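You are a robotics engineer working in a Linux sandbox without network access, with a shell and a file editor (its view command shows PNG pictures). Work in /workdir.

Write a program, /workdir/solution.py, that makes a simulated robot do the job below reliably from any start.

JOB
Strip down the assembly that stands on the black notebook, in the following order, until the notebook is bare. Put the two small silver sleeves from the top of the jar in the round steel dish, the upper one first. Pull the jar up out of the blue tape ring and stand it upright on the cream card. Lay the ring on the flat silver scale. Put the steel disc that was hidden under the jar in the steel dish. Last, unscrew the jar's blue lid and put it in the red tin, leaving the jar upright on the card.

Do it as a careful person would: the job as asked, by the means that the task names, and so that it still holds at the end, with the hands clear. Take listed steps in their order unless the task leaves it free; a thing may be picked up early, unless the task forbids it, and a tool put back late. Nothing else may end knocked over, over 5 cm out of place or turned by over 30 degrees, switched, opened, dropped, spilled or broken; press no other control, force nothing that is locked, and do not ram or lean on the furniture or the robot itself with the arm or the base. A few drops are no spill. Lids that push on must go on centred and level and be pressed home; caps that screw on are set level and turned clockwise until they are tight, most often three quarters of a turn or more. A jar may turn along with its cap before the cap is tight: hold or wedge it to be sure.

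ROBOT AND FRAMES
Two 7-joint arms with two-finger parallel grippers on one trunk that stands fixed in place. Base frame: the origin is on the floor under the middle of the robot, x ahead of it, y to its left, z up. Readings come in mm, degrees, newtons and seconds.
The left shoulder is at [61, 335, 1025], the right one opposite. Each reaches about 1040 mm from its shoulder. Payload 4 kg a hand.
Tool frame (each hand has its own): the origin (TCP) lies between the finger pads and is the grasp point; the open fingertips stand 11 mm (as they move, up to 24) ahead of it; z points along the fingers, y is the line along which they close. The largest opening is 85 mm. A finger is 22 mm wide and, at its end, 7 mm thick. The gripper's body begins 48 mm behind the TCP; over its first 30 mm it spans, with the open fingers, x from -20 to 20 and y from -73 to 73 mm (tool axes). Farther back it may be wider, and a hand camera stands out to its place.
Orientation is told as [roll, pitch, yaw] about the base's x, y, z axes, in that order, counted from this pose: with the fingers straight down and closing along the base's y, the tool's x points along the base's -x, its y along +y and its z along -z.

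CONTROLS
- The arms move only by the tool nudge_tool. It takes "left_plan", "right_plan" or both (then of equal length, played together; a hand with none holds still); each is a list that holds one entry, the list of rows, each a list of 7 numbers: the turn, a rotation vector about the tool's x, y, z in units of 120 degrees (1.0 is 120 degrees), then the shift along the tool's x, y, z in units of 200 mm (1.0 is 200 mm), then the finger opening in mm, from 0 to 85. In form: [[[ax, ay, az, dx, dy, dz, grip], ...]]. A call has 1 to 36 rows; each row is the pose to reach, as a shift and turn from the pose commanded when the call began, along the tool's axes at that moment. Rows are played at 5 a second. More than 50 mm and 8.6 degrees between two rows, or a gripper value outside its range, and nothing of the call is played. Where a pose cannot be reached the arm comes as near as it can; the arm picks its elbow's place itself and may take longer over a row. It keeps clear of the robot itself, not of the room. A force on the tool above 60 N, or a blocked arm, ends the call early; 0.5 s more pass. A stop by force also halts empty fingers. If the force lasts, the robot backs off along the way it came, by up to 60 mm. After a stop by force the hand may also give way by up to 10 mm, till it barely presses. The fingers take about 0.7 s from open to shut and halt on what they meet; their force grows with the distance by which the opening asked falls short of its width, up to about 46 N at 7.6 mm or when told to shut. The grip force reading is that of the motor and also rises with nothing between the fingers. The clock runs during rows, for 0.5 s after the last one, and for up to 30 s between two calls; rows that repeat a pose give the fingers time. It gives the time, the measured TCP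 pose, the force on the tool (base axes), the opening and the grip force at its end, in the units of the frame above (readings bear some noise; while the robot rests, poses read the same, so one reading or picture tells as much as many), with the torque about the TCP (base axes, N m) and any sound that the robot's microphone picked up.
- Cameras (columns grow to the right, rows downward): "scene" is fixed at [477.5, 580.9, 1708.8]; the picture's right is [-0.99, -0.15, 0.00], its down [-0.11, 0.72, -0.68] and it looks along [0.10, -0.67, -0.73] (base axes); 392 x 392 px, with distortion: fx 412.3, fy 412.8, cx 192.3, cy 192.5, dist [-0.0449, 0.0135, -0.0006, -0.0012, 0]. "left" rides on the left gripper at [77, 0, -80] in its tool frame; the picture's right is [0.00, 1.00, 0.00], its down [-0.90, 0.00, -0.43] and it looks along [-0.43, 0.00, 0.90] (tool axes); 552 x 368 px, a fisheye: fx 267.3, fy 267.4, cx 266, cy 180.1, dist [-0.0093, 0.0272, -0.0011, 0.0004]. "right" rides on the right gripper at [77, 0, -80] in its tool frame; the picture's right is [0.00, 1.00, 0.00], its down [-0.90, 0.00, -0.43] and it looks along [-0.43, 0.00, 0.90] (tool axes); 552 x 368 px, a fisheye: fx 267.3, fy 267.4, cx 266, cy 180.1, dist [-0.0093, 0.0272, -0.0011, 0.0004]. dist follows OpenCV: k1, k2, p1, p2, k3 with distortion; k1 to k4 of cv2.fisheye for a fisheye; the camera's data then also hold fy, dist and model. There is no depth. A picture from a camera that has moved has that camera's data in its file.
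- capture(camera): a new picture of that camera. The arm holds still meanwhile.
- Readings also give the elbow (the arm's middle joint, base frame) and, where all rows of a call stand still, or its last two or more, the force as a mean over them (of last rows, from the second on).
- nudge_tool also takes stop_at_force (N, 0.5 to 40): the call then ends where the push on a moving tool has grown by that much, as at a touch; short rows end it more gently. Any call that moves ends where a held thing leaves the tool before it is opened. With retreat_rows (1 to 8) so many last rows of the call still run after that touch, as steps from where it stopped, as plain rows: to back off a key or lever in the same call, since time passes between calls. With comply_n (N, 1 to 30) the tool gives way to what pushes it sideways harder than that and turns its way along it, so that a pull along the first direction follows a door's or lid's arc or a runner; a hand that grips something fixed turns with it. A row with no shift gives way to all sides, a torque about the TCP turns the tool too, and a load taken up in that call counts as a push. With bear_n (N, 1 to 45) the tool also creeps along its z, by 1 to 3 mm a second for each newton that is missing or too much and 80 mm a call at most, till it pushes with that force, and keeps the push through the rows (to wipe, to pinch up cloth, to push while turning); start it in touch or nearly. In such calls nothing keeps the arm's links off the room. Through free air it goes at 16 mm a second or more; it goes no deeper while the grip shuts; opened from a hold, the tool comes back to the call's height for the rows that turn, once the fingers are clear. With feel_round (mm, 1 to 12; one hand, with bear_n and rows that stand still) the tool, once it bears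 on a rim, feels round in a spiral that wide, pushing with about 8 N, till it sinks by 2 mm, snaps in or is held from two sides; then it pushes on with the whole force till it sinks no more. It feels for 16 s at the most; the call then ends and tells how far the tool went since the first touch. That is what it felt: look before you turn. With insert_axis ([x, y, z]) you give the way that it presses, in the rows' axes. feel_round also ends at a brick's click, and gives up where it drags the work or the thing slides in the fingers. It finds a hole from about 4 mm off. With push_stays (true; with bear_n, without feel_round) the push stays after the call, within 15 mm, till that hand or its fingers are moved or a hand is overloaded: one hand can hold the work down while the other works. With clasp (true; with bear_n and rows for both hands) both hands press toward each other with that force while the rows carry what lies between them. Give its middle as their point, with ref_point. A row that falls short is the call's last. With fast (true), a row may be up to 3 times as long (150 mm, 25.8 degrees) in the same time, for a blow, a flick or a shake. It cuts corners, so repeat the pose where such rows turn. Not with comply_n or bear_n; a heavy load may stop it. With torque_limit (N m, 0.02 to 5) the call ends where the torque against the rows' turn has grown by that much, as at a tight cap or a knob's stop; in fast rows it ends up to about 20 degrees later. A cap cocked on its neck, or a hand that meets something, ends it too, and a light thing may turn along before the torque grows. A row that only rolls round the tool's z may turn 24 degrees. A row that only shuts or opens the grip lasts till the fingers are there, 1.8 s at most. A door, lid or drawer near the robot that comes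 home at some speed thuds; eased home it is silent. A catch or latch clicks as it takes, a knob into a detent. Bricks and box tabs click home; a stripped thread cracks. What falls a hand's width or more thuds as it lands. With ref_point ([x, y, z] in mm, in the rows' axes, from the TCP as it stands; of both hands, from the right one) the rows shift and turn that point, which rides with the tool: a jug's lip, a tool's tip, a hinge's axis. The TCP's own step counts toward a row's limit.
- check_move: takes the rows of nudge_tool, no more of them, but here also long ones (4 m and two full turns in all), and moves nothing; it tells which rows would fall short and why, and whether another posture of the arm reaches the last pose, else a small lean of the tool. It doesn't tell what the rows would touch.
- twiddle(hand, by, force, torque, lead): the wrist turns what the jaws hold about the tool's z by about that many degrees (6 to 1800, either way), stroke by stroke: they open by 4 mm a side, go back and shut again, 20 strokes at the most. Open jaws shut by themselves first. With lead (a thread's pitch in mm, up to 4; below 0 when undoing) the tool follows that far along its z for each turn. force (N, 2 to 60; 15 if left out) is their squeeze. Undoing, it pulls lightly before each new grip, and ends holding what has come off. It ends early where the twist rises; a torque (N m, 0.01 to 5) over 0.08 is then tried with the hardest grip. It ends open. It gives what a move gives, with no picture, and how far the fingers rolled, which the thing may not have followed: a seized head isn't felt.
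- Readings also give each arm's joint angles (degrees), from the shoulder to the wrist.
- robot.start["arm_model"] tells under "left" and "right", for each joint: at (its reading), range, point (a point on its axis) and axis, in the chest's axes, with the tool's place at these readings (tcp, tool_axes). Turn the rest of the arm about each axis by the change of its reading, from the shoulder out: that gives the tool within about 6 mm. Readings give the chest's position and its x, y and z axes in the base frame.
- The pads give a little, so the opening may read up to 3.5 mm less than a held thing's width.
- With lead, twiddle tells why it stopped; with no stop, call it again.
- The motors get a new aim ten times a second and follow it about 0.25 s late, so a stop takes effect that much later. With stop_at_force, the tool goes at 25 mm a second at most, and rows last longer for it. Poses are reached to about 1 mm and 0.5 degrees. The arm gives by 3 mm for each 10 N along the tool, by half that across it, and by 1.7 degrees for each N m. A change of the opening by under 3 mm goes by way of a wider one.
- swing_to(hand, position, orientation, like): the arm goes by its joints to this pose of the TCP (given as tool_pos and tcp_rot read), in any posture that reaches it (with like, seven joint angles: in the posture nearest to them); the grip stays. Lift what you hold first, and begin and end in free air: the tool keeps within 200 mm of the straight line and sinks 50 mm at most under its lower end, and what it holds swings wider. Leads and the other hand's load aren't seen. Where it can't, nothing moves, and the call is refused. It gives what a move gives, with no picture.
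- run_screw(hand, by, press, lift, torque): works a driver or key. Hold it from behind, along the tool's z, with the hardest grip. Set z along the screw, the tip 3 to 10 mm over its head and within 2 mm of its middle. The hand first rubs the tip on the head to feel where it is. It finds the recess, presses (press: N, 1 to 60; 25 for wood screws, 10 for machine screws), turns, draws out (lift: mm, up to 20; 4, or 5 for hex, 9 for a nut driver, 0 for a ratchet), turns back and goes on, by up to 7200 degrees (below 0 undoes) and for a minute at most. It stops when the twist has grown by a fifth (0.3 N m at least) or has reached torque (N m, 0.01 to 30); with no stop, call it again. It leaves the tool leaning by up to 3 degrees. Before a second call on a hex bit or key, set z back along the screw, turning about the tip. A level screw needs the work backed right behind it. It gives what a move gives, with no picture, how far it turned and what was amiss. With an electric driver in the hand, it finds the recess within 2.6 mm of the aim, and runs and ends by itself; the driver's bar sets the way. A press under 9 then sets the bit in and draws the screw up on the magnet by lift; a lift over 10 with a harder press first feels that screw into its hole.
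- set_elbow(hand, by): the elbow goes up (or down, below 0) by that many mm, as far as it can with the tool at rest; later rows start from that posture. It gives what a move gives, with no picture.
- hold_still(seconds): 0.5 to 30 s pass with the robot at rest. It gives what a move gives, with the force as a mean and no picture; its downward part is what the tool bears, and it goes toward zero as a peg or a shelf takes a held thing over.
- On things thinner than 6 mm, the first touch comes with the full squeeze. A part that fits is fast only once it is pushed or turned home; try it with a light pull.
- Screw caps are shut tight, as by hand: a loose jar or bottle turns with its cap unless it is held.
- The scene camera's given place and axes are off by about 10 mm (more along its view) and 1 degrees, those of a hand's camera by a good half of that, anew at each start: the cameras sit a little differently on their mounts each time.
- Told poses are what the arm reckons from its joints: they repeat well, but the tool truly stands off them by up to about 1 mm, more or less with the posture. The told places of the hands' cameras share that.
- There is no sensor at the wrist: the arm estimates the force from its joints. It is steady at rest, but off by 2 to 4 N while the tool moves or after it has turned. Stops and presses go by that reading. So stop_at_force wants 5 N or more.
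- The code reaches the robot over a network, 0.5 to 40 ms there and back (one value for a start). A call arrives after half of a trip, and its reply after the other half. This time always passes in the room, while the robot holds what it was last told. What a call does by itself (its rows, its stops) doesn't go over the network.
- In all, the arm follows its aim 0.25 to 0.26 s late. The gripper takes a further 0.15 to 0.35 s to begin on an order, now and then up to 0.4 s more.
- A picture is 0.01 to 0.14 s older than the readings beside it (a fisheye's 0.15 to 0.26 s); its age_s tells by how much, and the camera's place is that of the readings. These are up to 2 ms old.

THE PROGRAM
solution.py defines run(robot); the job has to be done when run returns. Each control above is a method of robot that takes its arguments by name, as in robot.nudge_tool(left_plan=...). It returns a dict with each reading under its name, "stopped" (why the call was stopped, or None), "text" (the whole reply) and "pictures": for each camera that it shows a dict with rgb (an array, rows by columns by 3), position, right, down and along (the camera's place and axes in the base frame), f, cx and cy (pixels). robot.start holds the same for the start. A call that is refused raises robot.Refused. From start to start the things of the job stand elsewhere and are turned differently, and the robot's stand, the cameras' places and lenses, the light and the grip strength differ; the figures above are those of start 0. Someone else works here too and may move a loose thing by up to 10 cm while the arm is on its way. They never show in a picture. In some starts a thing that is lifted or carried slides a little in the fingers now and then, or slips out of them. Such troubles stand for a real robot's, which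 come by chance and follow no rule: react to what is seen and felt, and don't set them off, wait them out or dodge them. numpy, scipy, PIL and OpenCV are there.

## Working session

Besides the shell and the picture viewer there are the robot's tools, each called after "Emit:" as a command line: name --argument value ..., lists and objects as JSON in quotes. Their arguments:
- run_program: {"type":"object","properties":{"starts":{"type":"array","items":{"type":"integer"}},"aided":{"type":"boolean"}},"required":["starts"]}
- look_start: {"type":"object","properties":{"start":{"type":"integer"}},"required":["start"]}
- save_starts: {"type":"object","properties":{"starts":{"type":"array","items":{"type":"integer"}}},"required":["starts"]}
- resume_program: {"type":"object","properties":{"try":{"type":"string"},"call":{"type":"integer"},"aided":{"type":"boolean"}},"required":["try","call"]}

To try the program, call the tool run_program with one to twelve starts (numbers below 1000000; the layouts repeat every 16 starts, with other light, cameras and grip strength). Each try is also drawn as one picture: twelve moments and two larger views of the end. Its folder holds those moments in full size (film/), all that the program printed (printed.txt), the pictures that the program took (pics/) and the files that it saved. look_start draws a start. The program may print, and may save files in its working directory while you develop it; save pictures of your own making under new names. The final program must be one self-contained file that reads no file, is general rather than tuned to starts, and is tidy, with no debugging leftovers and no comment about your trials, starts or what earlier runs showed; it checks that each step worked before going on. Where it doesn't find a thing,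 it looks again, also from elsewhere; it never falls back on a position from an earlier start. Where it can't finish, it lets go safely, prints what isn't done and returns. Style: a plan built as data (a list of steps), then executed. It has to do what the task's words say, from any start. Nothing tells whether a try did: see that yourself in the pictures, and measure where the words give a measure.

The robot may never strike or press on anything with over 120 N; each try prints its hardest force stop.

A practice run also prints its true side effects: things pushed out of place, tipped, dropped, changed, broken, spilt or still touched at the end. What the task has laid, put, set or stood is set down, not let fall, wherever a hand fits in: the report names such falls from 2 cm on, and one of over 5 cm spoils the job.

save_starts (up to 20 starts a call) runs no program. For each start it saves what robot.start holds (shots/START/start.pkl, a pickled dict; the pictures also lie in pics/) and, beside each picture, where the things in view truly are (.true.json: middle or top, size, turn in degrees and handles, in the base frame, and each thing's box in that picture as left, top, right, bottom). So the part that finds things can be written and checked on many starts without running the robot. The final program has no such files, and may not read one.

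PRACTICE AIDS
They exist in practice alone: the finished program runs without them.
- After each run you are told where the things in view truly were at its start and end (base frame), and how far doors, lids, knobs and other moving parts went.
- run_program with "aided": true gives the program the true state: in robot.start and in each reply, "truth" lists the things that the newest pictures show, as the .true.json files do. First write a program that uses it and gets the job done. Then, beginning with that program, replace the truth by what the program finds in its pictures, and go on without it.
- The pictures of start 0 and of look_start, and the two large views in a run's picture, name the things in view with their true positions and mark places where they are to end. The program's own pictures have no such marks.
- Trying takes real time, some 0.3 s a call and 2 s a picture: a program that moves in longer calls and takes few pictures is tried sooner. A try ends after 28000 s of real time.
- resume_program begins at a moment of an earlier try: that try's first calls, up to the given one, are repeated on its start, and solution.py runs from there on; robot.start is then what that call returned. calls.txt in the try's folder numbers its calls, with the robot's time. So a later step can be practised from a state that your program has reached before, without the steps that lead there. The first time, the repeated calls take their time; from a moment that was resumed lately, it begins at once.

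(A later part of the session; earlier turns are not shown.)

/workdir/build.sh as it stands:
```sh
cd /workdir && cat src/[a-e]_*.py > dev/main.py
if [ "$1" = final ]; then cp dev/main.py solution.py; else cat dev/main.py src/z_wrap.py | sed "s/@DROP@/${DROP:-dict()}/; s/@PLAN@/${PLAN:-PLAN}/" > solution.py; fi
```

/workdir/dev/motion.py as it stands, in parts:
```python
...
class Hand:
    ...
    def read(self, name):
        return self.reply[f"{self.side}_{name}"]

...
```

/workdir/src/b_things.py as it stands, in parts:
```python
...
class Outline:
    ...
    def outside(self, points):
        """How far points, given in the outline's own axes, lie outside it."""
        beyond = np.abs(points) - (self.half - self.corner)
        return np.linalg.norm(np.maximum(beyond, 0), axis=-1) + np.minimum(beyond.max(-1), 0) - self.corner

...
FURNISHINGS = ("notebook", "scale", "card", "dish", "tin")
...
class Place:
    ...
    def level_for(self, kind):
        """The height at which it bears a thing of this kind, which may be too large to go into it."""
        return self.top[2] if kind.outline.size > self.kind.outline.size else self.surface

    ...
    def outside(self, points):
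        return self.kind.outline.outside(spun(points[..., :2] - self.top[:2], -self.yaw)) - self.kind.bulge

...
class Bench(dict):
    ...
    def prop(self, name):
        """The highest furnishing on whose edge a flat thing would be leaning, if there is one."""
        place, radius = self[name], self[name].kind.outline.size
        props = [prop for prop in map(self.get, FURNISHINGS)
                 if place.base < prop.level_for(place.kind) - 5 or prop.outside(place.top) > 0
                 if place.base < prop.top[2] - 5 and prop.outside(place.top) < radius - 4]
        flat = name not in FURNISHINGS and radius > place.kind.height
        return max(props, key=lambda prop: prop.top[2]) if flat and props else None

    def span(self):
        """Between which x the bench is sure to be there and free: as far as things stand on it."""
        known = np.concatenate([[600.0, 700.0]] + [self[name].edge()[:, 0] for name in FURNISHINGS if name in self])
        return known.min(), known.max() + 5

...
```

```bash
cd /workdir && cat src/c_view.py src/d_hand.py
```

```text
# ------------------------------------------------------------------------------------------ seeing

class View:
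    """A hand camera's picture, in which outlines are sought on level planes."""
    FAINT = 2.5             # slope of an edge that counts half, in grey levels a pixel
    LEAST_SEEN = 0.6        # an outline of which less is in sight counts for less

    def __init__(self, picture, mount, hidden):
        self.lens, self.rgb = picture, picture["rgb"].astype(np.float32)
        self.remount(mount)
        v, u = np.indices(self.rgb.shape[:2])
        self.clear = np.pad(np.hypot(u - picture["cx"], v - picture["cy"])[3:-3, 3:-3] < 0.52 * u.shape[1], 3)
        self.clear = self.clear.astype(np.uint8)
        self.clear = self.masked(hidden)
        colours = self.rgb[self.clear > 0]
        self.white = np.median(colours[colours.min(1) >= np.percentile(colours.min(1), 55)], axis=0)

    def remount(self, mount):
        """Correct the camera's told place by a shift and a turn in its own axes."""
        told = np.column_stack([self.lens[name] for name in ("right", "down", "along")])
        self.origin = self.lens["position"] + told @ mount[:3]
        self.axes = told @ Rotation.from_rotvec(mount[3:], degrees=True).as_matrix()

    def masked(self, bodies):
        clear = self.clear.copy()
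        for body in bodies:
            cv2.fillConvexPoly(clear, cv2.convexHull(self.pixels(body).round().astype(np.int32)), 0)
        return clear

    def past(self, bodies):
        """The same view, leaving out what these bodies hide."""
        view = copy(self)
        view.clear = self.masked(bodies)
        return view

    def since(self, earlier):
        """The same view, leaving out what has not changed since an earlier picture from the same pose."""
        now, then = (cv2.GaussianBlur(view.rgb, (0, 0), 1) - cv2.GaussianBlur(view.rgb, (0, 0), 8) for view in (self, earlier))
        play = np.ones((5, 5), np.uint8)
        excess = np.maximum(now - cv2.dilate(then, play), cv2.erode(then, play) - now).mean(2).clip(0)
        view = copy(self)
        view.clear = self.clear & cv2.dilate((cv2.blur(excess, (9, 9)) > 2.5).astype(np.uint8), play, iterations=5)
        return view

    def pixels(self, points):
        lens, q = self.lens, (points - self.origin) @ self.axes
        side = np.hypot(q[..., 0], q[..., 1]) + 1e-9
        angle = np.minimum(np.arctan2(side, q[..., 2]), 1.6)
        bent = angle * np.polyval([*lens["dist"][::-1], 1.0], angle ** 2) / side
        return (q[..., :2] * bent[..., None] * [lens["f"], lens["fy"]] + [lens["cx"], lens["cy"]]).astype(np.float32)

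    def sample(self, points):
        """The colours at a sheet of points, and which of the points are in sight."""
        uv = self.pixels(points)
        return (cv2.remap(self.rgb, uv, None, cv2.INTER_CUBIC, borderMode=cv2.BORDER_REPLICATE),
                cv2.remap(self.clear, uv, None, cv2.INTER_NEAREST) > 0)

    def grain(self, point):
        return np.linalg.norm(point - self.origin) / self.lens["f"]

    def tint(self, points, percentile=50):
        """The colour along some points, as parts of the bench's colour."""
        colours, seen = self.sample(points[None])
        return np.percentile(colours[seen], percentile, axis=0) / self.white if seen.any() else np.zeros(3)

    def search(self, outline, near, span):
        """The likeliest places, turns and scores of an outline on the level of near, within span of it."""
        cell = 1.15 * self.grain((at(self.origin, near[2]) + near) / 2)
        cell = cell if outline.round else max(cell, outline.size / 45)
        slant = (near - self.origin)[:2] / (self.origin - near)[2]
        half = int(outline.extent(slant) / cell) + 2
        nx, ny = (int(s / cell) + half + 1 for s in np.broadcast_to(span, 2))
        grid = np.stack(np.mgrid[-nx:nx + 1, -ny:ny + 1], -1) * cell + near[:2]
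        image, seen = self.sample(lifted(grid, near[2]))
        if not seen.any():
            return
        image = cv2.GaussianBlur(image, (0, 0), 0.8)
        gx, gy = (cv2.Sobel(image, cv2.CV_32F, *order, scale=1 / 8) for order in ((0, 1), (1, 0)))
        if outline.shade:
            a, b = gx.mean(2) * outline.shade, gy.mean(2) * outline.shade
            weight = seen / np.sqrt(a * a + b * b + self.FAINT ** 2)
        else:
            a, b = (gx * gx - gy * gy).mean(2), (2 * gx * gy).mean(2)
            weight = seen / ((gx * gx + gy * gy).mean(2) + self.FAINT ** 2)
        fields = [field.astype(np.float32) for field in (a * weight, b * weight, seen)]
        scores = []
        for points, normals in (outline.posed(yaw, slant) for yaw in outline.yaws):
            (i, j), (u, v) = (points / cell + half).round().astype(int).T, normals.T
            sums = []
            for field, part in zip(fields, (u, v, 1.0) if outline.shade else (u * u - v * v, 2 * u * v, 1.0)):
                kernel = np.zeros((2 * half + 1, 2 * half + 1), np.float32)
                np.add.at(kernel, (i, j), part / len(i))
                sums.append(cv2.filter2D(field, -1, kernel)[half:-half, half:-half])
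            scores.append((sums[0] + sums[1]) / np.maximum(sums[2], self.LEAST_SEEN))
        best, turn, grid = np.max(scores, 0), np.argmax(scores, 0), grid[half:-half, half:-half]
        for _ in range(5):
            peak = np.unravel_index(best.argmax(), best.shape)
            if best[peak] < 0.2:
                break
            yield at(grid[peak], near[2]), outline.yaws[turn[peak]], float(best[peak])
            best[np.linalg.norm(grid - grid[peak], axis=-1) < max(0.3 * outline.size, 5)] = -1

    def tiles(self, outline, near, span):
        """The same for any span: tile by tile, where the outline's look changes within it."""
        span = np.broadcast_to(span, 2)
        counts = np.maximum(np.ceil(span / outline.reach), 1).astype(int)
        for index in np.ndindex(*counts):
            yield from self.search(outline, near + at((2 * np.array(index) + 1 - counts) * span / counts, 0), span / counts)

    def slopes(self, outline, top, yaw, swell, steps):
        """How the picture changes across and along an outline at some steps off it, and what of it is in sight."""
        points, normals = spun(outline.points, yaw), spun(outline.normals, yaw)
        probes, cell = top[:2] + points[:, None] + normals[:, None] * (steps + swell)[:, None], self.grain(top)
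        across, along = normals[:, None] * cell, spun(normals, 90)[:, None] * cell
        patch = [[self.sample(lifted(probes + i * across + j * along, top[2])) for j in (-1, 0, 1)] for i in (-1, 0, 1)]
        colours, seen = (np.array([[probe[k] for probe in row] for row in patch]) for k in (0, 1))
        return (colours[2] - colours[0]).mean(0) / 2, (colours[:, 2] - colours[:, 0]).mean(0) / 2, seen.all((0, 1, 3))

    def refine(self, outline, top, yaw):
        """Fit an outline to the nearby edges: its place, its turn and its excess size."""
        cell, swell = self.grain(top), 0.0
        for reach in (3.5, 2.5, 2.0) if outline.round else (6.0, 3.0, 2.0):
            steps = np.arange(-reach, reach + 0.01, 0.25) * cell
            slope, _, seen = self.slopes(outline, top, yaw, swell, steps)
            slope = slope.mean(2) * outline.shade if outline.shade else np.sqrt((slope ** 2).mean(2))
            peak = slope.argmax(1)
            trust = seen * (peak > 0) * (peak < len(steps) - 1) * np.clip(slope.max(1) / self.FAINT - 0.5, 0, 1)
            lever = (spun(outline.points, 90) * outline.normals).sum(1)
            model = np.column_stack([spun(outline.normals, yaw), np.radians(lever), np.ones(len(lever))])
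            prior, change = np.diag([0.05, 0.05, 0.01, 1.0]), np.zeros(4)
            for width in (reach, 1.0, 0.6, 0.4, 0.4):
                weight = trust / (1 + ((steps[peak] - model @ change) / (width * cell)) ** 2)
                change = np.linalg.solve(model.T @ (model * weight[:, None]) + prior,
                                         model.T @ (weight * steps[peak]) - prior[3] * swell)
            top, yaw, swell = top + at(change, 0), yaw + change[2], swell + change[3]
        return top, yaw, swell

    def rate(self, outline, top, yaw, swell):
        """How well edges run along an outline, on the whole and on its worst side, up to 1."""
        across, along, seen = self.slopes(outline, top, yaw, swell, np.array([-0.75, 0, 0.75]) * self.grain(top))
        if outline.shade:
            across = np.maximum(across * outline.shade, 0)
        across, along = (across ** 2).mean(2), (along ** 2).mean(2)
        hits = (((across - 3 * along) / (across + 3 * along + self.FAINT ** 2)).max(1).clip(0) * seen).reshape(4, -1).sum(1)
        shown = seen.reshape(4, -1).sum(1)
        whole = hits.sum() / max(shown.sum(), self.LEAST_SEEN * len(seen))
        return (2 * whole + min((hit / count for hit, count in zip(hits, shown) if count > 12), default=0.0)) / 3

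    def find(self, kind, near, span, least=GOOD):
        """The sightings of a kind of thing whose top is on the level of near, the best first."""
        found = []
        for top, yaw, quality in self.tiles(kind.outline, near, span):
            swell = 0.0
            if not kind.lying:
                top, yaw, swell = self.refine(kind.outline, top, yaw)
                quality = (quality + 2 * self.rate(kind.outline, top, yaw, swell)) / 3
            if quality < least or abs(swell) > 2 + 0.02 * kind.outline.size:
                continue
            if kind.floor:
                floor = self.refine(kind.floor, top - UP * kind.hollow, 0.0)
                top = at(floor[0], top[2]) if gap(floor[0], top) < 3.5 and self.rate(kind.floor, *floor) > 0.3 else top
            place = Place(kind, top, yaw, quality, self, (top - self.origin) @ self.axes)
            if kind.looks(self.tint(place.edge(kind.inset)), self.tint(place.edge(0.18), 15), self.tint(place.edge(1.2))):
                found.append(place)
        return sorted(found, key=lambda place: -place.quality)

    def sweep(self, kind, level, least=GOOD):
        """The sightings on a level anywhere on the part of the bench that lies before the camera."""
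        return self.find(kind, at((670, self.origin[1]), level), (230, 380), least)

    def blotches(self, kind):
        """Where the bench shows enough blue for a blue thing that lies too much askew to show its outline."""
        grid = np.stack(np.mgrid[440:880:3, -380:380:3], -1) + [0, self.origin[1]]
        colours, seen = self.sample(lifted(grid, BENCH + 30))
        patches, count = label(binary_opening(seen & blue(np.moveaxis(colours / self.white, -1, 0)), iterations=2))
        circles = [cv2.minEnclosingCircle(grid[patches == k + 1].astype(np.float32)) for k in range(count)]
        return [Place(kind, at(middle, BENCH + kind.height)) for middle, radius in circles
                if 0.7 < radius / kind.outline.size < 1.4]


def fit_mount(views, tracks):
    """The camera's mount that makes the sightings of each landmark meet, and how far they still miss."""
    def misses(mount):
        for view in views:
            view.remount(mount)
        parts = [mount[:3] / 6, mount[3:] / 0.6]
        for track in tracks:
            points = np.array([place.revised().top[:2] for place in track])
            blur = np.array([0.3 + place.ray @ place.ray / (place.view.origin[2] - place.top[2]) / 600 for place in track])
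            parts.append(((points - np.average(points, 0, blur ** -2)) / blur[:, None]).ravel())
        return np.concatenate(parts)

    mount = least_squares(misses, np.zeros(6), loss="soft_l1").x
    return mount, float(np.median(np.abs(misses(mount)[6:])))


def agreed(sightings, tolerance):
    """The sighting that other pictures bear out best, if they do."""
    def support(place):
        close = sorted((other for other in sightings if gap(other.top, place.top) < tolerance), key=lambda other: other.quality)
        return sum({other.view: other.quality for other in close}.values())

    best = max(sightings, key=lambda place: support(place) + place.quality, default=None)
    return best if best and support(best) > 1.0 else None


# ------------------------------------------------------------------------------------------ moving

@dataclass(frozen=True)
class Load:
    """A thing in the fingers."""
    name: str
    source: Place
    grasp: Pose
    body: np.ndarray        # in tool axes


class Hand:
    """One arm with its gripper and camera."""
    EASY_JOINTS = [15, 13, 33, 80, -16, 63, 20]     # a posture at rest that is far from all joints' ends

    def __init__(self, robot, side):
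        self.robot, self.side, self.reply = robot, side, robot.start
        self.sign = 1 if side == "left" else -1
        model = robot.start["arm_model"][side]
        joints = np.array(model["point"])
        self.shoulder = np.array(robot.start["chest position"]) + joints[1]
        self.upper, self.fore = np.linalg.norm(joints[3] - joints[1]), np.linalg.norm(joints[5] - joints[3])
        self.length = np.linalg.norm(model["tcp"] - joints[5])
        self.aim = self.measured()
        self.pose = Pose(self.aim[0], -self.sign * (-self.sign * bearing(self.aim[1][:, 0]) % 360), 0)
        self.rest = Pose([600, 400 * self.sign, 1150], 0, 27)
        self.opening, self.load, self.mount, self.view = OPEN, None, np.zeros(6), None
        self.lookouts = {}      # the view from each pose of the survey

    @property
    def width(self):
        return self.reply[f"{self.side}_grip_width"]

    def measured(self):
        turn = Rotation.from_euler("xyz", self.reply[f"{self.side}_tcp_rot"], degrees=True).as_matrix()
        return np.array(self.reply[f"{self.side}_tool_pos"], float), turn @ np.diag([-1.0, 1.0, -1.0])

    def radial(self, point):
        return bearing(point - self.shoulder)

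    def facing(self, heading, point):
        """The same heading, counted from the arm's own direction to the point."""
        return self.radial(point) + (heading - self.radial(point) + 180) % 360 - 180

    def reaches(self, pose):
        """Whether the arm is long enough and the wrist bends far enough for the pose."""
        wrist = pose.p - self.length * pose.axes[:, 2] - self.shoulder
        span = np.linalg.norm(wrist)
        if not 270 < span < self.upper + self.fore - 12 or abs(pose.heading - self.radial(pose.p)) > 135:
            return False
        dip = np.arcsin(wrist[2] / span) - np.arccos((span ** 2 + self.fore ** 2 - self.upper ** 2) / (2 * span * self.fore))
        forearm = way(bearing(wrist)) * np.cos(dip) + UP * np.sin(dip)
        return forearm @ pose.axes[:, 2] > np.cos(np.radians(110))

    def within_reach(self, pose):
        """The pose, drawn toward the shoulder as far as is needed to reach it."""
        nearer = (pose + -way(self.radial(pose.p)) * back for back in range(0, 300, 10))
        return next(filter(self.reaches, nearer), pose)

    def parts(self, opening):
        return finger_parts(opening) + ([self.load.body] if self.load else [])

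    def play(self, poses, **options):
        """Run one call of rows and tell whether the hand arrived."""
        origin, frame = self.aim
        rows = [[*(Rotation.from_matrix(frame.T @ pose.axes).as_rotvec(degrees=True) / 120).tolist(),
                 *(frame.T @ (pose.p - origin) / 200).tolist(), float(self.opening)] for pose in poses]
        self.reply = self.robot.nudge_tool(**{f"{self.side}_plan": [rows]}, **options)
        (p, axes), last = self.measured(), poses[-1]
        off = Rotation.from_matrix(last.axes.T @ axes).as_rotvec()
        arrived = not self.reply["stopped"] and np.linalg.norm(p - last.p) < 6 and np.linalg.norm(off) < 0.06
        if arrived:
            # A little of the reading goes into the aim, so that rounding does not add up.
            self.aim = last.p + (p - last.p) / 4, last.axes @ Rotation.from_rotvec(off / 4).as_matrix()
            self.pose = last
        else:
            near = min([self.pose, *poses], key=lambda q: np.linalg.norm(q.p - p) + 100 * np.linalg.norm(q.axes - axes))
            self.aim, self.pose = (p, axes), Pose(p, near.heading, near.tilt)
        if self.load and not arrived:
            self.reply = {**self.robot.hold_still(seconds=0.7), "stopped": self.reply["stopped"]}
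        if self.load and not self.holds():
            raise Trouble(f"the {self.load.name} slipped out of the fingers")
        return arrived

    def holds(self):
        return self.width > 0.6 * self.load.source.kind.grip.width

    def go(self, *stops, step=35.0, **options):
        poses = [self.pose]
        for stop in stops:
            poses += poses[-1].line_to(stop, step, 7.5)
        return all(self.play(poses[i:i + 36], **options) for i in range(1, len(poses), 36))

    def move(self, *stops, **options):
        if not self.go(*stops, **options):
            raise Trouble(f"the {self.side} hand did not get through ({self.reply['stopped'] or 'out of reach'})")

    def feel(self, pose, step=5.0, force=8):
        """Go toward a pose until the hand touches something, and tell how much of the way is left."""
        self.go(pose, step=step, stop_at_force=force)
        return np.linalg.norm(self.pose.p - pose.p)

    def settle(self):
        """At rest, swing the arm into the easy posture if it is far from it."""
        position, orientation, joints = (self.reply[f"{self.side}_{key}"] for key in ("tool_pos", "tcp_rot", "joint angles"))
        if np.abs(np.subtract(joints, self.EASY_JOINTS)).max() > 35:
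            self.reply = self.robot.swing_to(hand=self.side, position=list(position), orientation=list(orientation),
                                             like=self.EASY_JOINTS)
            self.aim = self.measured()

    def fingers(self, opening):
        self.opening = opening
        self.play([self.pose] * 2)
        return self.width

    def squeeze(self, width):
        self.fingers(0)
        self.confirm(width)

    def confirm(self, width):
        if abs(self.width - width) > 4:
            raise Trouble(f"the {self.side} hand closed to {self.width:.0f} mm, not {width:.0f} mm")

    def hold(self, name, place):
        self.load = Load(name, place, self.pose, (place.body() - self.pose.p) @ self.pose.axes)

    def look(self):
        self.reply = self.robot.hold_still(seconds=0.5)
        picture = self.robot.capture(camera=self.side)["pictures"][self.side]
        p, axes = self.measured()
        self.view = View(picture, self.mount, [p + part @ axes.T for part in self.parts(self.width)])
        return self.view
```

```bash
cd /workdir && sed -n 1,330p src/e_job.py
```

```text
# ------------------------------------------------------------------------------------------ the job

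LOOKOUTS = ((600, 150, 1150), (570, 280, 1130), (600, 420, 1130), (630, 520, 1130), (660, 140, 1130), (520, 430, 1160))
ORBIT = ((0, 25, 80), (-50, 30, 0), (0, 38, 0), (50, 30, 0), (0, 18, 0), (0, 25, -80))     # turn, tilt, sidestep
CLEARANCE = 14.0            # kept above things on the way
NOOK = 26.8                 # a sleeve at the dish's wall stands this far from the middle
NOOK_ANGLE = 54.0           # between two sleeves side by side at the wall
DISC_SHIFT = 11.5           # the disc lies this far from the dish's middle, away from the sleeves
PAN_SHIFT = 18.0            # the scale's pan lies this far behind its middle


def cheapest(options):
    """The choice of least cost among (cost, choice) pairs, with its cost."""
    return min(options, key=lambda option: option[0])


class Job:
    def __init__(self, robot):
        self.robot, self.bench = robot, Bench()
        self.hands = Hand(robot, "left"), Hand(robot, "right")

    # Postures and ways

    def strain(self, hand, poses, opening, *without):
        """How far the hand would stick into things, or out of the free room, at these poses."""
        if not all(map(hand.reaches, poses)):
            return np.inf
        shape = np.vstack([HAND_BODY, *finger_parts(opening)])
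        points = np.vstack([pose.carry(shape) for pose in poses])
        return max(points[:, 0].max() - self.bench.span()[1], 0) + self.bench.lift_needed(points, 3, *without)

    def posture(self, hand, kind, top, heading, tilt, firmness, *without):
        """The best pose that grips a thing at this top, near the given heading, with its cost."""
        def cost(pose):
            above = pose.moved(up=max(kind.grip.depth, 30) + CLEARANCE)
            if not hand.reaches(above.moved(back=-8)):
                return np.inf
            return firmness * abs(pose.heading - heading) + 2 * self.strain(hand, [pose, above], kind.grip.wide, *without)

        return cheapest((cost(pose), pose) for pose in (kind.grasp(top, heading + turn, tilt) for turn in range(-90, 91, 15)))

    def vantage(self, hand, point, distance=165.0, heading=None):
        """A pose from which the camera looks at a point."""
        heading = hand.radial(point) if heading is None else heading
        poses = [aimed(LENS + SIGHT * distance, point, heading, tilt) for tilt in range(25, 56, 5)]
        return hand.within_reach(min(poses, key=lambda pose: pose.tilt + 2 * self.strain(hand, [pose], OPEN)))

    def course(self, hand, *stops):
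        """The poses of a way through the stops, raised where that is needed to clear all things."""
        shape, line = np.vstack([HAND_BODY, *hand.parts(max(hand.width, hand.opening))]), [stops[0]]
        for stop in stops[1:]:
            line += line[-1].line_to(stop, 30, 7.4)
        heights = [pose.p[2] + self.bench.lift_needed(pose.carry(shape), CLEARANCE) for pose in line]
        raised = zip([*line, line[-1]], [*maximum_filter1d(heights, 3), heights[-1]])
        return [pose.moved(up=height - pose.p[2]) for pose, height in raised]

    def peril(self, hand, poses):
        """How far a load would hang over the bench's edge at these poses, or the hand be strained."""
        overhang = max(self.bench.span()[0] + 25 - min(pose.p[0] for pose in poses), 0)
        return 3 * overhang + 2 * self.strain(hand, poses, hand.width)

    def travel(self, hand, goal, opening=None):
        """Go to a pose, or as near above it as is clear. A load goes low, and round tall things rather than over them."""
        hand.opening = opening or hand.opening
        if not hand.load:
            return hand.move(*self.course(hand, hand.pose, goal))
        start, options = hand.pose.moved(up=min(goal.p[2] - hand.pose.p[2], 0)), []
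        for detour in sorted(range(-120, 151, 30), key=abs):
            poses = self.course(hand, start, *(start.toward(goal, part) + [detour, 0, 0] for part in (0.2, 0.8) if detour), goal)
            options.append((max(pose.p[2] for pose in poses) + abs(detour) / 10 + self.peril(hand, poses), poses))
        hand.move(*cheapest(options)[1])

    def park(self, hand):
        if hand.pose.p.tolist() != hand.rest.p.tolist():
            self.travel(hand, hand.rest, OPEN)
            hand.settle()

    def hand_for(self, goal):
        """The hand on the goal's side of the notebook; the other one gets out of its way."""
        hand, other = self.hands if self.bench[goal].top[1] > self.bench["notebook"].top[1] else self.hands[::-1]
        self.park(other)
        return hand

    # Finding things

    def unfold(self):
        for hand in self.hands:
            hand.move(Pose([430, 300 * hand.sign, 1180], -90 * hand.sign, 0), hand.rest)
            hand.settle()

    def scout(self, names, find, tolerance, rounds):
        """Take pictures from some lookouts, and from more until several agree on each of the things."""
        sightings = {name: [] for name in names}
        for done, (x, y, z) in enumerate(LOOKOUTS, 1):
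            for hand in self.hands:
                lookout = x, y * hand.sign, z
                self.travel(hand, Pose(lookout, 0, 27))
                hand.lookouts[lookout] = hand.look()
                for name in names:
                    sightings[name] += find(hand.view, name)
            places = {name: agreed(sightings[name], tolerance) for name in names}
            if done >= rounds and all(places.values()):
                return self.bench.update(places)
        raise Trouble("cannot find the " + ", ".join(name for name in names if not places[name]))

    def find_assembly(self):
        """Find the ring. The cameras' heights are not known well yet, so it is sought on three levels."""
        level = BENCH + KINDS["notebook"].height + KINDS["ring"].height

        def find(view, name):
            return [place for error in (-17, 0, 17) for place in view.sweep(KINDS[name], level + error, least=0.42)]

        self.scout(["ring"], find, tolerance=50, rounds=1)
        self.stack_up(at(self.bench["ring"].top, level))

    def stack_up(self, top):
        """Note the ring with this top, and the things that stand on each other inside it."""
        self.bench["ring"] = Place(KINDS["ring"], top)
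        level = self.bench["ring"].base
        for name in STACK:
            level += KINDS[name].height
            self.bench[name] = Place(KINDS[name], at(top, level))

    def calibrate(self):
        """Find the assembly, and learn from pictures taken round it how each camera sits on its mount."""
        self.find_assembly()
        for hand, other in (self.hands[::-1], self.hands):
            self.park(other)
            middle, views = self.bench["jar"].top, []
            for turn, tilt, sidestep in ORBIT:
                pose = aimed(LENS + SIGHT * 210 + [0, sidestep * hand.sign, 0], middle, hand.radial(middle) + turn, tilt)
                self.travel(hand, hand.within_reach(pose))
                views.append(hand.look())
            for names in (["upper sleeve"], ["upper sleeve", "ring"]):
                tracks = [[found for view in views for found in view.find(place.kind, place.top, 50, least=0.5)[:1]]
                          for place in map(self.bench.get, names)]
                hand.mount, miss = fit_mount(views, tracks) if min(map(len, tracks)) > 3 else (np.zeros(6), np.inf)
            if miss > 0.6:
                raise Trouble(f"the {hand.side} camera's pictures of the assembly do not agree")
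            self.stack_up(np.median([place.revised().top for place in tracks[1]], axis=0))

    def find_goals(self):
        def find(view, name):
            found = view.sweep(KINDS[name], BENCH + KINDS[name].height)
            return [place for place in found if (gap(place.top, self.bench["ring"].top) < 70) == (name == "notebook")]

        self.scout(FURNISHINGS, find, tolerance=12, rounds=3)

    def borne(self, name, kind, find):
        """What a search finds of a thing on the levels that may bear it."""
        levels = {BENCH, *(round(place.level_for(kind)) for place in self.bench.others(name))}
        return [place for level in levels for place in find(level + kind.height) if self.bench.admits(name, place)]

    def sight(self, view, name):
        """The thing in this picture, in the neighbourhood where it is believed to be."""
        believed, found = self.bench[name], []

        def merit(place):
            return place.quality - min(gap(place.top, believed.top), 30) / 200

        if not believed.kind.hollow:
            view = view.past([self.bench[other].body() for other in self.bench.contents(name)])
        for kind in believed.kind.forms:
            if not kind.lying:
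                near = at(believed.top, believed.base + kind.height)
                found += view.find(kind, near, 12, kind.least) + view.find(kind, near, 130)
            elif self.bench.stacked(believed.top) == [name]:
                found += self.borne(name, kind, lambda level: view.find(kind, at(believed.top, level), 35, kind.least))
        twins = self.bench.twins(name)
        found = [place for place in found if all(np.linalg.norm(place.top - twin.top) > 14 for twin in twins)]
        return max(found, key=merit, default=None)

    def seek(self, hand, name, lookout):
        """The sightings of a thing from a lookout, the likeliest first."""
        believed = self.bench[name]
        self.travel(hand, Pose(lookout, 0, hand.pose.tilt if hand.load else 27), None if hand.load else OPEN)
        view = hand.look().past([twin.body() for twin in self.bench.twins(name)])
        found = [] if believed.lost or believed.kind.lying else view.sweep(believed.kind, believed.top[2])
        for kind in () if name in FURNISHINGS else believed.kind.forms:
            changes = view.since(hand.lookouts[lookout])
            found += self.borne(name, kind, lambda level: changes.sweep(kind, level, FAIR))
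            found += [] if kind.lying else self.borne(name, kind, lambda level: view.sweep(kind, level))
        if believed.kind.looks is blue:
            blues = [place.body() for place in self.bench.others(name) if place.kind.looks is blue]
            found += view.past(blues).blotches(believed.kind)
        return sorted(found, key=lambda place: gap(place.top, believed.top) / 2000 - place.quality)

    def leads(self, hand, name):
        """The places where a thing may be: where it was, and then where it shows from one lookout or another."""
        believed = self.bench[name]
        tried = [] if believed.lost else [believed]
        yield from tried
        beside = believed.top[1] - (2 * hand.load.source.kind.grip.aside if hand.load else 0)
        for lookout in sorted(hand.lookouts, key=lambda lookout: abs(lookout[1] - beside)):
            fresh = (place for place in self.seek(hand, name, lookout)
                     if all(np.linalg.norm(place.top - other.top) > 8 for other in tried))
            for place in islice(fresh, 2):
                tried.append(place)
                yield place

    def follow(self, hand, name, stand):
        """Look at a thing from close by until it shows where it is believed to be, and tell whether it did."""
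        higher = 0
        for _ in range(5):
            believed, pose = self.bench[name], stand() if stand else self.vantage(hand, self.bench[name].top)
            self.travel(hand, hand.within_reach(pose.moved(up=higher)) if higher else pose, None if hand.load else OPEN)
            if found := self.sight(hand.look(), name):
                self.bench.shift(name, found)
                if gap(found.top, believed.top) < 12:
                    return True
            elif higher:
                break
            higher = 0 if found else 70
        return False

    def unprop(self, hand, name):
        """If a fallen thing leans on the edge of another, push it off so that it lies flat."""
        place, prop = self.bench[name], self.bench.prop(name)
        if hand.load or not prop:
            return
        radius = place.kind.outline.size
        out = max(map(way, range(0, 360, 10)), key=lambda out: prop.outside(place.top + out * 5))
        shift, behind = out * (radius + 8 - prop.outside(place.top)), at(place.top, prop.top[2] + 4) - out * (radius + 22)
        starts = [aimed([-PAD, 0, tip_lead(0)], behind, hand.radial(behind) + turn, tilt)
                  for turn in (0, 40, -40, 80, -80) for tilt in range(15, 46, 5)]
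        start = min(starts, key=lambda pose: pose.tilt + 2 * self.strain(hand, [pose, pose + shift], 0, name))
        hand.opening = 0
        self.travel(hand, start.moved(up=45))
        hand.feel(start, force=6)
        hand.feel(hand.pose + shift + out * 14, force=10)
        hand.move(hand.pose + (UP * 45 - out * 10), step=12)
        self.bench[name] = replace(place, top=place.top + shift)

    def locate(self, hand, name, stand=None):
        """Make sure where a thing is, following it if it has moved."""
        before = Bench(self.bench)
        for lead in self.leads(hand, name):
            self.bench.shift(name, lead)
            self.unprop(hand, name)
            if self.follow(hand, name, stand):
                return
            self.bench.update(before)
        raise Trouble(f"cannot find the {name}")

    def arrived(self, name, goal):
        if name not in self.bench.contents(goal):
            return False
        kind = self.bench[goal].kind
        return kind.hollow > 0 or gap(self.bench[name].top, self.spot(name, goal)) < kind.outline.half.min() / 4

    def check(self, hand, name, goal):
        """See that a thing is in or on its goal."""
        distance = max(165, 2.0 * self.bench[goal].kind.outline.size)
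        self.locate(hand, goal, lambda: self.vantage(hand, self.bench[name].top, distance))
        for other in [other for other in self.bench.contents(goal) if other != name] + [name]:
            if found := self.sight(hand.view, other):
                self.bench[other] = found
            elif other == name:
                self.locate(hand, name)
        if not self.arrived(name, goal):
            raise Trouble(f"the {name} is not in its place")

    # Taking things and putting them down

    def crowding(self, name, goal):
        """The heading from what else lies in the goal toward the goal's middle, if anything does."""
        tops = [self.bench[other].top for other in self.bench.contents(goal) if other != name]
        return bearing(self.bench[goal].top - np.mean(tops, 0)) if tops else None

    def spot(self, name, goal):
        """The point on the goal's surface where a thing is to stand."""
        place, away = self.bench[goal], self.crowding(name, goal)
        point = at(place.top, place.surface)
        if goal == "scale":
            return point + way((place.yaw + 90) % 180 - 90) * PAN_SHIFT
        return point + way(away) * DISC_SHIFT if name == "disc" and away is not None else point

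    def landing(self, hand, name, kind, goal, tilt):
        """The pose that sets a thing down on its goal, with its cost."""
        top, away = self.spot(name, goal) + UP * kind.height, self.crowding(name, goal)
        heading, firmness = (hand.radial(top), 0.5) if away is None else (hand.facing(away, top), 3.0)
        return self.posture(hand, kind, top, heading, tilt, firmness, name, goal, *self.bench.contents(goal))

    def grasp_for(self, hand, name, place, goal, heading=None):
        """The grasp of least tilt with which the hand can both take a thing and set it down."""
        kind, radial = place.kind, hand.radial(place.top)
        if heading is not None:
            headings, firmness = [heading], 100.0
        elif kind.outline.round:
            headings, firmness = [radial], 0.5
        else:
            headings, firmness = radial + (place.yaw - radial) % 90 - np.array([0, 90, -90, 180]), 1.5
        options = []
        for tilt in np.arange(kind.grip.tilt, 46, 2.5):
            landing = self.landing(hand, name, kind, goal, tilt)[0]
            for heading in headings:
                cost, pose = self.posture(hand, kind, place.top, heading, tilt, firmness, *self.bench.stacked(place.top))
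                options.append((tilt + cost + landing + abs(heading - radial) / 5, pose))
        cost, pose = cheapest(options)
        if cost == np.inf:
            raise Trouble(f"the {name} or the {goal} is out of reach")
        return pose

    def take(self, hand, name, goal):
        place = self.bench[name]
        grip, pose = place.kind.grip, self.grasp_for(hand, name, place, goal)
        self.travel(hand, pose.moved(up=grip.depth + CLEARANCE), grip.wide)
        if hand.feel(pose) > min(0.6 * grip.depth, 12):
            raise Trouble(f"the fingers met something above the {name}")
        if hand.fingers(0) < 5 and self.bench.stacked(place.top) == [name]:
            self.bench[name] = replace(place, lost=True)
        hand.confirm(grip.width)
        hand.hold(name, self.bench.pop(name))
        hand.move(hand.pose.moved(up=16), step=6)

    @staticmethod
    def lower(hand, pose):
        """Lower the load until it rests, and tell how far above the expected pose that was."""
        hand.feel(pose.moved(up=8), step=6, force=7)
        early = np.inf
        for _ in range(3):
            hand.feel(pose.moved(up=-20), step=1.5, force=5)
            early, before = hand.pose.p[2] - pose.p[2], early
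            # A touch that comes early counts only if it comes again at the same height.
            if early < 2 or early > before - 2:
                break
        return early

    def release(self, hand, top):
        """Let the load go where it rests with this top, and draw the fingers up clear of it."""
```

```bash
cd /workdir && sed -n 331,600p src/e_job.py; cat src/z_wrap.py
```

```text
        name, kind = hand.load.name, hand.load.source.kind
        hand.load, self.bench[name] = None, Place(kind, top)
        hand.fingers(kind.grip.loose)
        if (sunk := top[2] + 3 - hand.pose.lowest_tip(kind.grip.loose)) > 0:
            hand.move(hand.pose.moved(up=sunk), step=7)
        else:
            # Narrowing the fingers frees them from a vessel's rim and shows that the load has left them.
            hand.opening = kind.grip.width - 10
            hand.move(*[hand.pose.moved(up=4)] * 5)
            if hand.width > kind.grip.width - 5:
                hand.fingers(kind.grip.wide)
        hand.move(hand.pose.moved(up=25), step=12)

    def put(self, hand, name, goal):
        kind, tilt = hand.load.source.kind, hand.pose.tilt

        def landing():
            cost, pose = self.landing(hand, name, kind, goal, tilt)
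            if cost == np.inf:
                raise Trouble(f"the {goal} is out of reach")
            return pose

        def stand():
            """From where the goal shows past the load, with the load kept well over the bench."""
            top, heading, options = self.spot(name, goal) + UP * kind.height, landing().heading, []
            for turn in sorted(range(-120, 121, 15), key=abs):
                pose = kind.grasp(top, heading + turn, max(tilt, 15)).moved(*kind.grip.peek)
                options.append((abs(turn) + self.peril(hand, [pose]), pose))
            return cheapest(options)[1]

        self.locate(hand, goal, stand)
        place, planned = self.bench[goal], landing()
        hover = place.top[2] - kind.grip.dip - planned.lowest_tip(kind.grip.width)
        for ahead, aside in ((0, 0), (3, 0), (-3, 0), (0, 3), (0, -3)):
            shift = way(planned.heading) * ahead + way(planned.heading + 90) * aside
            pose = planned + shift
            self.travel(hand, pose.moved(up=place.kind.hollow + CLEARANCE))
            early = hand.feel(pose.moved(up=hover), step=3, force=6) if hover > 0 else self.lower(hand, pose)
            if early < min(kind.grip.depth, 18):
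                return self.release(hand, self.spot(name, goal) + shift + UP * kind.height)
        raise Trouble(f"something is in the way of the {name}")

    def transfer(self, name, goal):
        """Bring a thing to its goal, unless it is there."""
        hand = self.hand_for(goal)
        if not hand.load and not self.arrived(name, goal):
            self.locate(hand, name)
            if not self.arrived(name, goal):
                self.take(hand, name, goal)
        if hand.load:
            self.put(hand, name, goal)
        self.check(hand, name, goal)

    # Making room in the dish

    def shove(self, hand, name, goal, heading):
        """The poses between which the shut fingers draw a sleeve to the wall against a heading, with their cost."""
        sleeve = self.bench[name].top
        nook = at(self.bench[goal].top, sleeve[2]) - way(heading) * NOOK
        heading, options = hand.facing(bearing(sleeve - nook), sleeve), []
        for tilt in np.arange(10, 46, 2.5):
            start, end = (aimed([-PAD, 0, tip_lead(0)], edge + way(heading) * np.tan(np.radians(tilt)) * depth - UP * depth, heading, tilt)
                          for edge, depth in ((sleeve + way(heading) * (self.bench[name].kind.outline.size + 3), 7.5), (nook + way(heading) * 9.3, 4.5)))
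            strain = self.strain(hand, [start.moved(up=35), start, end], 0, goal, *self.bench.contents(goal))
            options.append((tilt + 2 * strain, (start, end, nook)))
        return cheapest(options)

    def nook_heading(self, hand, name, goal):
        """From where a sleeve is drawn to the wall: both sleeves are to stand side by side on the near side."""
        def cost(heading):
            return self.shove(hand, name, goal, heading)[0]

        def beside(heading):
            return cheapest((cost(heading + turn), heading + turn) for turn in (-NOOK_ANGLE, NOOK_ANGLE))

        middle, sleeve, taken = self.bench[goal].top, self.bench[name].top, self.crowding(name, goal)
        if gap(sleeve, middle) > 14:
            return bearing(middle - sleeve)
        if taken is not None:
            return beside(taken)[1]
        headings = hand.radial(middle) + np.array([27, -27, 18, -18, 36, -36, 9, -9, 45, -45])
        return min(headings, key=lambda heading: 1.1 * cost(heading) + beside(heading)[0])

    def stow(self, name, goal):
        """Slide a sleeve to the dish's wall, so that the disc has room to lie flat."""
        hand = self.hand_for(goal)
        for _ in range(3):
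            if not self.arrived(name, goal):
                self.transfer(name, goal)
            cost, (start, end, nook) = self.shove(hand, name, goal, self.nook_heading(hand, name, goal))
            if gap(self.bench[name].top, self.bench[goal].top) > NOOK - 2.5 or cost == np.inf:
                return
            hand.opening = 0
            self.travel(hand, start.moved(up=35))
            if hand.feel(start, force=6) < 3:
                hand.feel(end, step=3, force=12)
                self.bench[name] = replace(self.bench[name], top=nook)
            hand.move(hand.pose.moved(back=-5), hand.pose.moved(up=32, back=-5), step=12)
            self.check(hand, name, goal)

    # Unscrewing

    def plan_strokes(self, holder, turner, jar):
        """The holder's pose round the jar, and the tilt and the headings between which the turner works."""
        options = []
        for turn in range(10, 71, 5):
            heading = holder.radial(jar.top) - holder.sign * turn
            clasp = aimed([0, 0, tip_lead(64)], at(jar.top, jar.base + 44) + way(heading) * 8, heading, 72)
            strain = self.strain(holder, [clasp, clasp + clasp.axes[:, 2] * -75], OPEN, "jar")
            for tilt in range(12, 37, 6):
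                headings = [h for h in heading + holder.sign * 180 + np.arange(-45, 46, 5)
                            if turner.reaches(aimed([0, 0, tip_lead(54)], jar.top + UP * 20, h, tilt))]
                if len(headings) > 2 and abs(heading) <= 90:
                    cost = strain + abs(turn - 40) / 3 + tilt + 3600 / (headings[-1] - headings[0])
                    options.append((cost, (clasp, tilt, headings[0], headings[-1])))
        cost, plan = cheapest(options + [(np.inf, None)])
        if cost == np.inf:
            raise Trouble("both hands cannot reach the jar")
        return plan

    def unscrew(self, name, goal):
        """Take the lid off the jar, which the other hand holds still, and keep it in the hand."""
        if self.bench[name].kind is OPEN_JAR:
            return
        turner = self.hand_for(goal)
        holder = next(hand for hand in self.hands if hand is not turner)
        self.locate(turner, name)
        jar = self.bench[name]
        clasp, tilt, first, last = self.plan_strokes(holder, turner, jar)
        behind = clasp.axes[:, 2] * -75

        def watch():
            return self.vantage(turner, self.bench[name].top, 200, first)

        self.travel(turner, watch())
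        self.travel(holder, clasp + behind, OPEN)
        try:
            self.locate(turner, name, watch)
            if gap(self.bench[name].top, jar.top) > 6 or holder.feel(clasp, step=6) > 3:
                raise Trouble("the jar is no longer where it was")
            holder.squeeze(jar.kind.grip.width)
            self.locate(turner, name, watch)
            self.twist_off(turner, name, goal, tilt, first, last)
            holder.feel(holder.pose.moved(up=-5), step=1, force=5)
        except Trouble:
            if not turner.load:
                self.withdraw(turner)
            raise
        finally:
            holder.fingers(OPEN)
            holder.move(clasp + behind, step=12)
            self.park(holder)

    def twist_off(self, hand, name, goal, tilt, first, last):
        jar, kind = self.bench[name], KINDS["lid"]

        def stroke(heading, turned):
            """The grip on the lid, which rises on its thread by 3 mm a turn."""
            return aimed([0, 0, tip_lead(kind.grip.width)], jar.top + UP * (min(turned, 480) / 120 - 10), heading, tilt)

        turned = 0.0
        self.travel(hand, stroke(first, 0).moved(up=28), kind.grip.wide)
        for target in (350, 530, 710, 890):
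            if hand.feel(stroke(first, turned)) > 3:
                raise Trouble("the fingers met something above the lid")
            while turned < target:
                hand.squeeze(kind.grip.width)
                hand.move(*(stroke(h, turned + h - first) for h in np.linspace(first, last, 14)[1:]))
                turned += last - first
                hand.fingers(kind.grip.wide)
                hand.move(*(stroke(h, turned) for h in np.linspace(last, first, 14)[1:]))
            lid = Place(kind, jar.top + UP * 4)
            hand.move(self.grasp_for(hand, name, lid, goal, first), step=10)
            hand.squeeze(kind.grip.width)
            if hand.feel(hand.pose.moved(up=14), step=2, force=6) < 1:
                self.bench[name] = Place(OPEN_JAR, at(jar.top, jar.base + OPEN_JAR.height))
                hand.hold("lid", replace(lid, top=lid.top + UP * 14))
                return hand.move(hand.pose.moved(up=15, back=15), step=8)
            hand.fingers(kind.grip.wide)
        raise Trouble("the lid does not come off")

    # Running the plan

    def withdraw(self, hand):
        """Get a hand empty and clear: what it still holds goes back where it came from."""
        load = hand.load
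        if load and hand.holds():
            self.travel(hand, load.grasp.moved(up=CLEARANCE))
            self.lower(hand, load.grasp)
            self.release(hand, load.source.top)
        elif load:
            middle, kind = hand.pose.carry(load.body).mean(0), load.source.kind
            top = at(middle, self.bench.ground(kind, middle) + kind.height)
            hand.load, self.bench[load.name] = None, Place(kind, top, lost=True)
        elif hand.opening == 0 and hand.width > 5:
            hand.fingers(min(hand.width + 8, OPEN))
        if hand.pose.p[2] < 1080:
            hand.go(hand.within_reach(hand.pose.moved(up=60)), step=12)

    def recover(self):
        for hand in self.hands:
            for _ in range(2):
                try:
                    self.withdraw(hand)
                    break
                except (Trouble, self.robot.Refused) as trouble:
                    print(f"Could not clear the {hand.side} hand: {trouble}")

    def rest(self):
        for hand in self.hands:
            self.park(hand)

    def carry_out(self, step):
        for _ in range(TRIES):
            try:
                step.action(self, *step.things)
                return True
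            except (Trouble, self.robot.Refused) as trouble:
                print(f"While trying to {step.aim}: {trouble}")
                self.recover()
        return False


@dataclass(frozen=True)
class Step:
    aim: str
    action: Callable
    things: tuple = ()


PLAN = [
    Step("bring the hands over the bench", Job.unfold),
    Step("find the assembly", Job.calibrate),
    Step("find where its parts are to go", Job.find_goals),
    Step("put the upper sleeve in the dish", Job.transfer, ("upper sleeve", "dish")),
    Step("slide the upper sleeve aside", Job.stow, ("upper sleeve", "dish")),
    Step("put the lower sleeve in the dish", Job.transfer, ("lower sleeve", "dish")),
    Step("slide the lower sleeve aside", Job.stow, ("lower sleeve", "dish")),
    Step("stand the jar on the card", Job.transfer, ("jar", "card")),
    Step("lay the ring on the scale", Job.transfer, ("ring", "scale")),
    Step("put the disc in the dish", Job.transfer, ("disc", "dish")),
    Step("unscrew the lid", Job.unscrew, ("jar", "tin")),
    Step("put the lid in the tin", Job.transfer, ("lid", "tin")),
    Step("leave the jar upright on the card", Job.transfer, ("jar", "card")),
    Step("draw the hands back", Job.rest),
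]


def run(robot):
    job = Job(robot)
    for done, step in enumerate(PLAN):
        if not job.carry_out(step):
            job.carry_out(PLAN[-1])
            print("Not done: " + "; ".join(step.aim for step in PLAN[done:-1] or PLAN[-1:]))
            return
    print("The job is done.")


# ======== DEV WRAPPER
import pickle, time, traceback
_run = run
JOB = []; TR = open('trace.txt', 'w'); LOG = []; TRUTH = {}; NOW = [0.0]; STEP = ['']
TN = {'jar': 'sample jar', 'dish': 'steel dish', 'tin': 'reject tin', 'card': 'route card', 'ring': 'masking tape', 'disc': 'steel disc',
      'lid': 'jar lid', 'scale': 'parts scale', 'notebook': 'notebook', 'upper sleeve': 'aluminium spacer', 'lower sleeve': 'aluminium spacer'}
def T(*a):
    print(f'{NOW[0]:6.1f}', *a, file=TR); TR.flush()
class Spy:
    def __init__(s, r): s.r = r; s.start = r.start; s.Refused = r.Refused; s.n = 0; s.last = r.start
    def __getattr__(s, k):
        def f(**kw):
            L = getattr(s.r, k)(**kw); s.n += 1; NOW[0] = L.get('time_s', NOW[0]); s.last = L
            ex = [l for l in L['text'].split('\n') if l.strip() and not l.startswith(('left_', 'right_', 'chest', 'time_s')) and 'allow a turn' not in l and 'as much as was asked' not in l]
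            if k == 'nudge_tool' and ex or k != 'nudge_tool' and L.get('stopped'): T('TEXT', s.n, k, ex, L['stopped'])
            if k == 'swing_to': T('SWING', kw['hand'], L[kw['hand'] + '_tool_pos'], L[kw['hand'] + '_joint angles'])
            if k == 'capture':
                for t in L.get('truth', []):
                    if 'centre' in t and t['name'] in ('steel dish', 'reject tin', 'route card', 'parts scale', 'notebook'):
                        c = np.array(t['centre'], float)
                        if t['name'] in TRUTH and np.linalg.norm(TRUTH[t['name']] - c) > 4: T('MOVED', t['name'], TRUTH[t['name']], c)
                        TRUTH[t['name']] = c
            return L
        return f
_play = Hand.play
def play(h, poses, **o):
    ok = None
    try:
        ok = _play(h, poses, **o); return ok
    finally:
        L, s, p = h.reply, h.side, poses[-1]
        T(f"#{h.robot.n} {s[0]} n{len(poses)} {np.round(p.p,1)} h{p.heading:.0f} t{p.tilt:.0f} o{h.opening:.0f} -> {L[s+'_tool_pos']} F{L[s+'_wrist_force']} w{L[s+'_grip_width']} q{np.round(L[s+'_joint angles']).astype(int).tolist()}", '' if ok else ('touch' if L['stopped'] and 'stop_at_force' in o else 'SHORT') + ' ' + str(L['stopped'])[:90])
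Hand.play = play
_look = Hand.look
def look(h):
    v = _look(h); p, axes = h.measured(); v.idx = len(LOG)
    LOG.append(dict(tag=STEP[0], side=h.side, pic=v.lens, truth=h.robot.last.get('truth', []), tcp=p, axes=axes, width=h.width, mount=h.mount,
                    hidden=[p + part @ axes.T for part in h.parts(h.width)], load=h.load and h.load.name, call=h.robot.n, sights=[]))
    return v
Hand.look = look
def err(name, place, truth):
    n = 'jar lid' if name == 'jar' and place.kind is KINDS['jar'] else TN[name]
    c = [np.array([*t['centre'][:2], t['foot_top_z'][1]]) for t in truth if t['name'] == n]
    return min((place.top - q for q in c), key=np.linalg.norm).round(1) if c else None
_sight = Job.sight
def sight(j, view, name):
    f = _sight(j, view, name); b = j.bench[name]; e = LOG[view.idx]
    e['sights'].append((name, b.top, f and (f.top, f.yaw, f.quality)))
    T('SIGHT', view.idx, name, 'NONE' if f is None else f'{f.top.round(1)} q{f.quality:.2f} moved{gap(f.top,b.top):.1f} err{err(name,f,e["truth"])}', 'LYING' if f and f.kind is LYING_SLEEVE else '')
    return f
Job.sight = sight
_seek = Job.seek
def seek(j, hand, name, y):
    t = time.process_time(); f = _seek(j, hand, name, y); e = LOG[-1]; e['seek'] = (name, hand.lookouts[y].idx, {n: (p.top, p.yaw, p.lost) for n, p in j.bench.items()})
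    T('SEEK', len(LOG) - 1, name, f'{time.process_time()-t:.1f}s', [(p.top.round().astype(int).tolist(), round(float(p.quality), 2), p.kind is LYING_SLEEVE) for p in f[:3]], 'true', [(t['centre'], t['tilt']) for t in e['truth'] if t['name'] == TN[name]]); return f
Job.seek = seek
_unprop = Job.unprop
def unprop(j, hand, name):
    if j.bench.prop(name) and not hand.load: T('UNPROP', name, j.bench[name].top.round())
    _unprop(j, hand, name)
Job.unprop = unprop
_fit = fit_mount
def fit_mount(views, tracks):
    m, miss = _fit(views, tracks); T('MOUNT', m.round(2), round(miss, 2), [len(t) for t in tracks]); return m, miss
_lower = Job.lower
def lower(hand, pose):
    e = _lower(hand, pose); T('LOWER', round(e, 1)); return e
Job.lower = staticmethod(lower)
_carry = Job.carry_out
def carry_out(j, step):
    JOB[:] = [j]; STEP[0] = step.aim; T('STEP', step.aim); ok = _carry(j, step)
    if step.action is Job.find_goals and ok: T('SURVEY', {n: (p.top[:2].round().tolist(), round(float(p.quality), 2)) for n, p in j.bench.items() if n not in STACK})
    return ok
Job.carry_out = carry_out
_rec = Job.recover
def recover(j):
    import sys; T('TROUBLE', repr(sys.exc_info()[1])); _rec(j)
Job.recover = recover
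DROP = @DROP@
_move = Hand.move
def move(h, *stops, **o):
    left = DROP.get(h.load.name, 0) if h.load else 0
    if left and len(stops) > 5 and h.opening == 0:
        DROP[h.load.name] -= 1
        poses = [h.pose]
        for stop in stops: poses += poses[-1].line_to(stop, o.get('step', 35), 7.5)
        k = RNG.integers(2, len(poses))
        if h.load.name in ('ring', 'disc', 'lid'):
            R = h.load.source.kind.outline.size; b = JOB[0].bench
            ks = [i for i in range(2, len(poses)) if any(-0.3 * R < b[n].outside(poses[i].carry(h.load.body).mean(0)) < 0.7 * R for n in ('notebook', 'scale', 'tin', 'dish'))]
            ks = [i for i in ks if b['tin'].outside(poses[i].carry(h.load.body).mean(0)) < 0.7 * R] or ks
            k = RNG.choice(ks) if ks and RNG.random() < 0.6 else k
            poses = poses[:k + 1] + [poses[k]] * 6; k += 2
        poses = poses[1:k + 6]; origin, frame = h.aim; w = min(h.width + 5, 85)
        T('DROP', h.load.name, k, poses[min(k, len(poses)) - 1].p.round())
        rows = [[*(Rotation.from_matrix(frame.T @ p.axes).as_rotvec(degrees=True) / 120).tolist(), *(frame.T @ (p.p - origin) / 200).tolist(), float(w if i >= k - 1 else 0)] for i, p in enumerate(poses)]
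        h.reply = h.robot.nudge_tool(**{f'{h.side}_plan': [rows[:36]]}); h.aim = h.measured(); h.pose = Pose(h.aim[0], poses[-1].heading, poses[-1].tilt)
        h.play([h.pose] * 3)
    _move(h, *stops, **o)
Hand.move = move
def run(robot):
    global RNG
    RNG = np.random.default_rng(int(robot.start['pictures']['left']['rgb'].sum()))
    PLAN[:] = @PLAN@
    try: _run(Spy(robot))
    except Exception: T('CRASH', traceback.format_exc()); print(traceback.format_exc()[-600:])
    finally: pickle.dump(LOG, open('log.pkl', 'wb'))
```

```bash
cd /workdir && cat dev/ed.py && python3 - <<'E'
import sys; sys.path.insert(0,'dev')
from ed import *
s=open(B).read()
i=s.index("        place, radius = self[name], self[name].kind.outline.size\n        props = [")
j=s.index("    def span(self)")
s=s[:i]+'''        place, radius = self[name], self[name].kind.outline.size
        if name in FURNISHINGS or radius < place.kind.height:
            return None

        def props(other):
            borne = other.outside(place.top) <= 0 and place.base > other.level_for(place.kind) - 5
            return not borne and place.base < other.top[2] - 5 and other.outside(place.top) < radius - 4

        return max(filter(props, map(self.get, FURNISHINGS)), key=lambda other: other.top[2], default=None)

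'''+s[j:]
open(B,'w').write(s)
E
DROP="{'ring':3,'lid':2}" sh build.sh && python3 -c "import solution" && cp -r src dev/src_023
```

```text
B='/workdir/src/b_things.py'; J='/workdir/src/e_job.py'; A='/workdir/src/a_head.py'; V='/workdir/src/c_view.py'; H='/workdir/src/d_hand.py'; Z='/workdir/src/z_wrap.py'
def sub(f,a,b,n=1):
    s=open(f).read(); assert s.count(a)==n,(f,a,s.count(a)); open(f,'w').write(s.replace(a,b))
```

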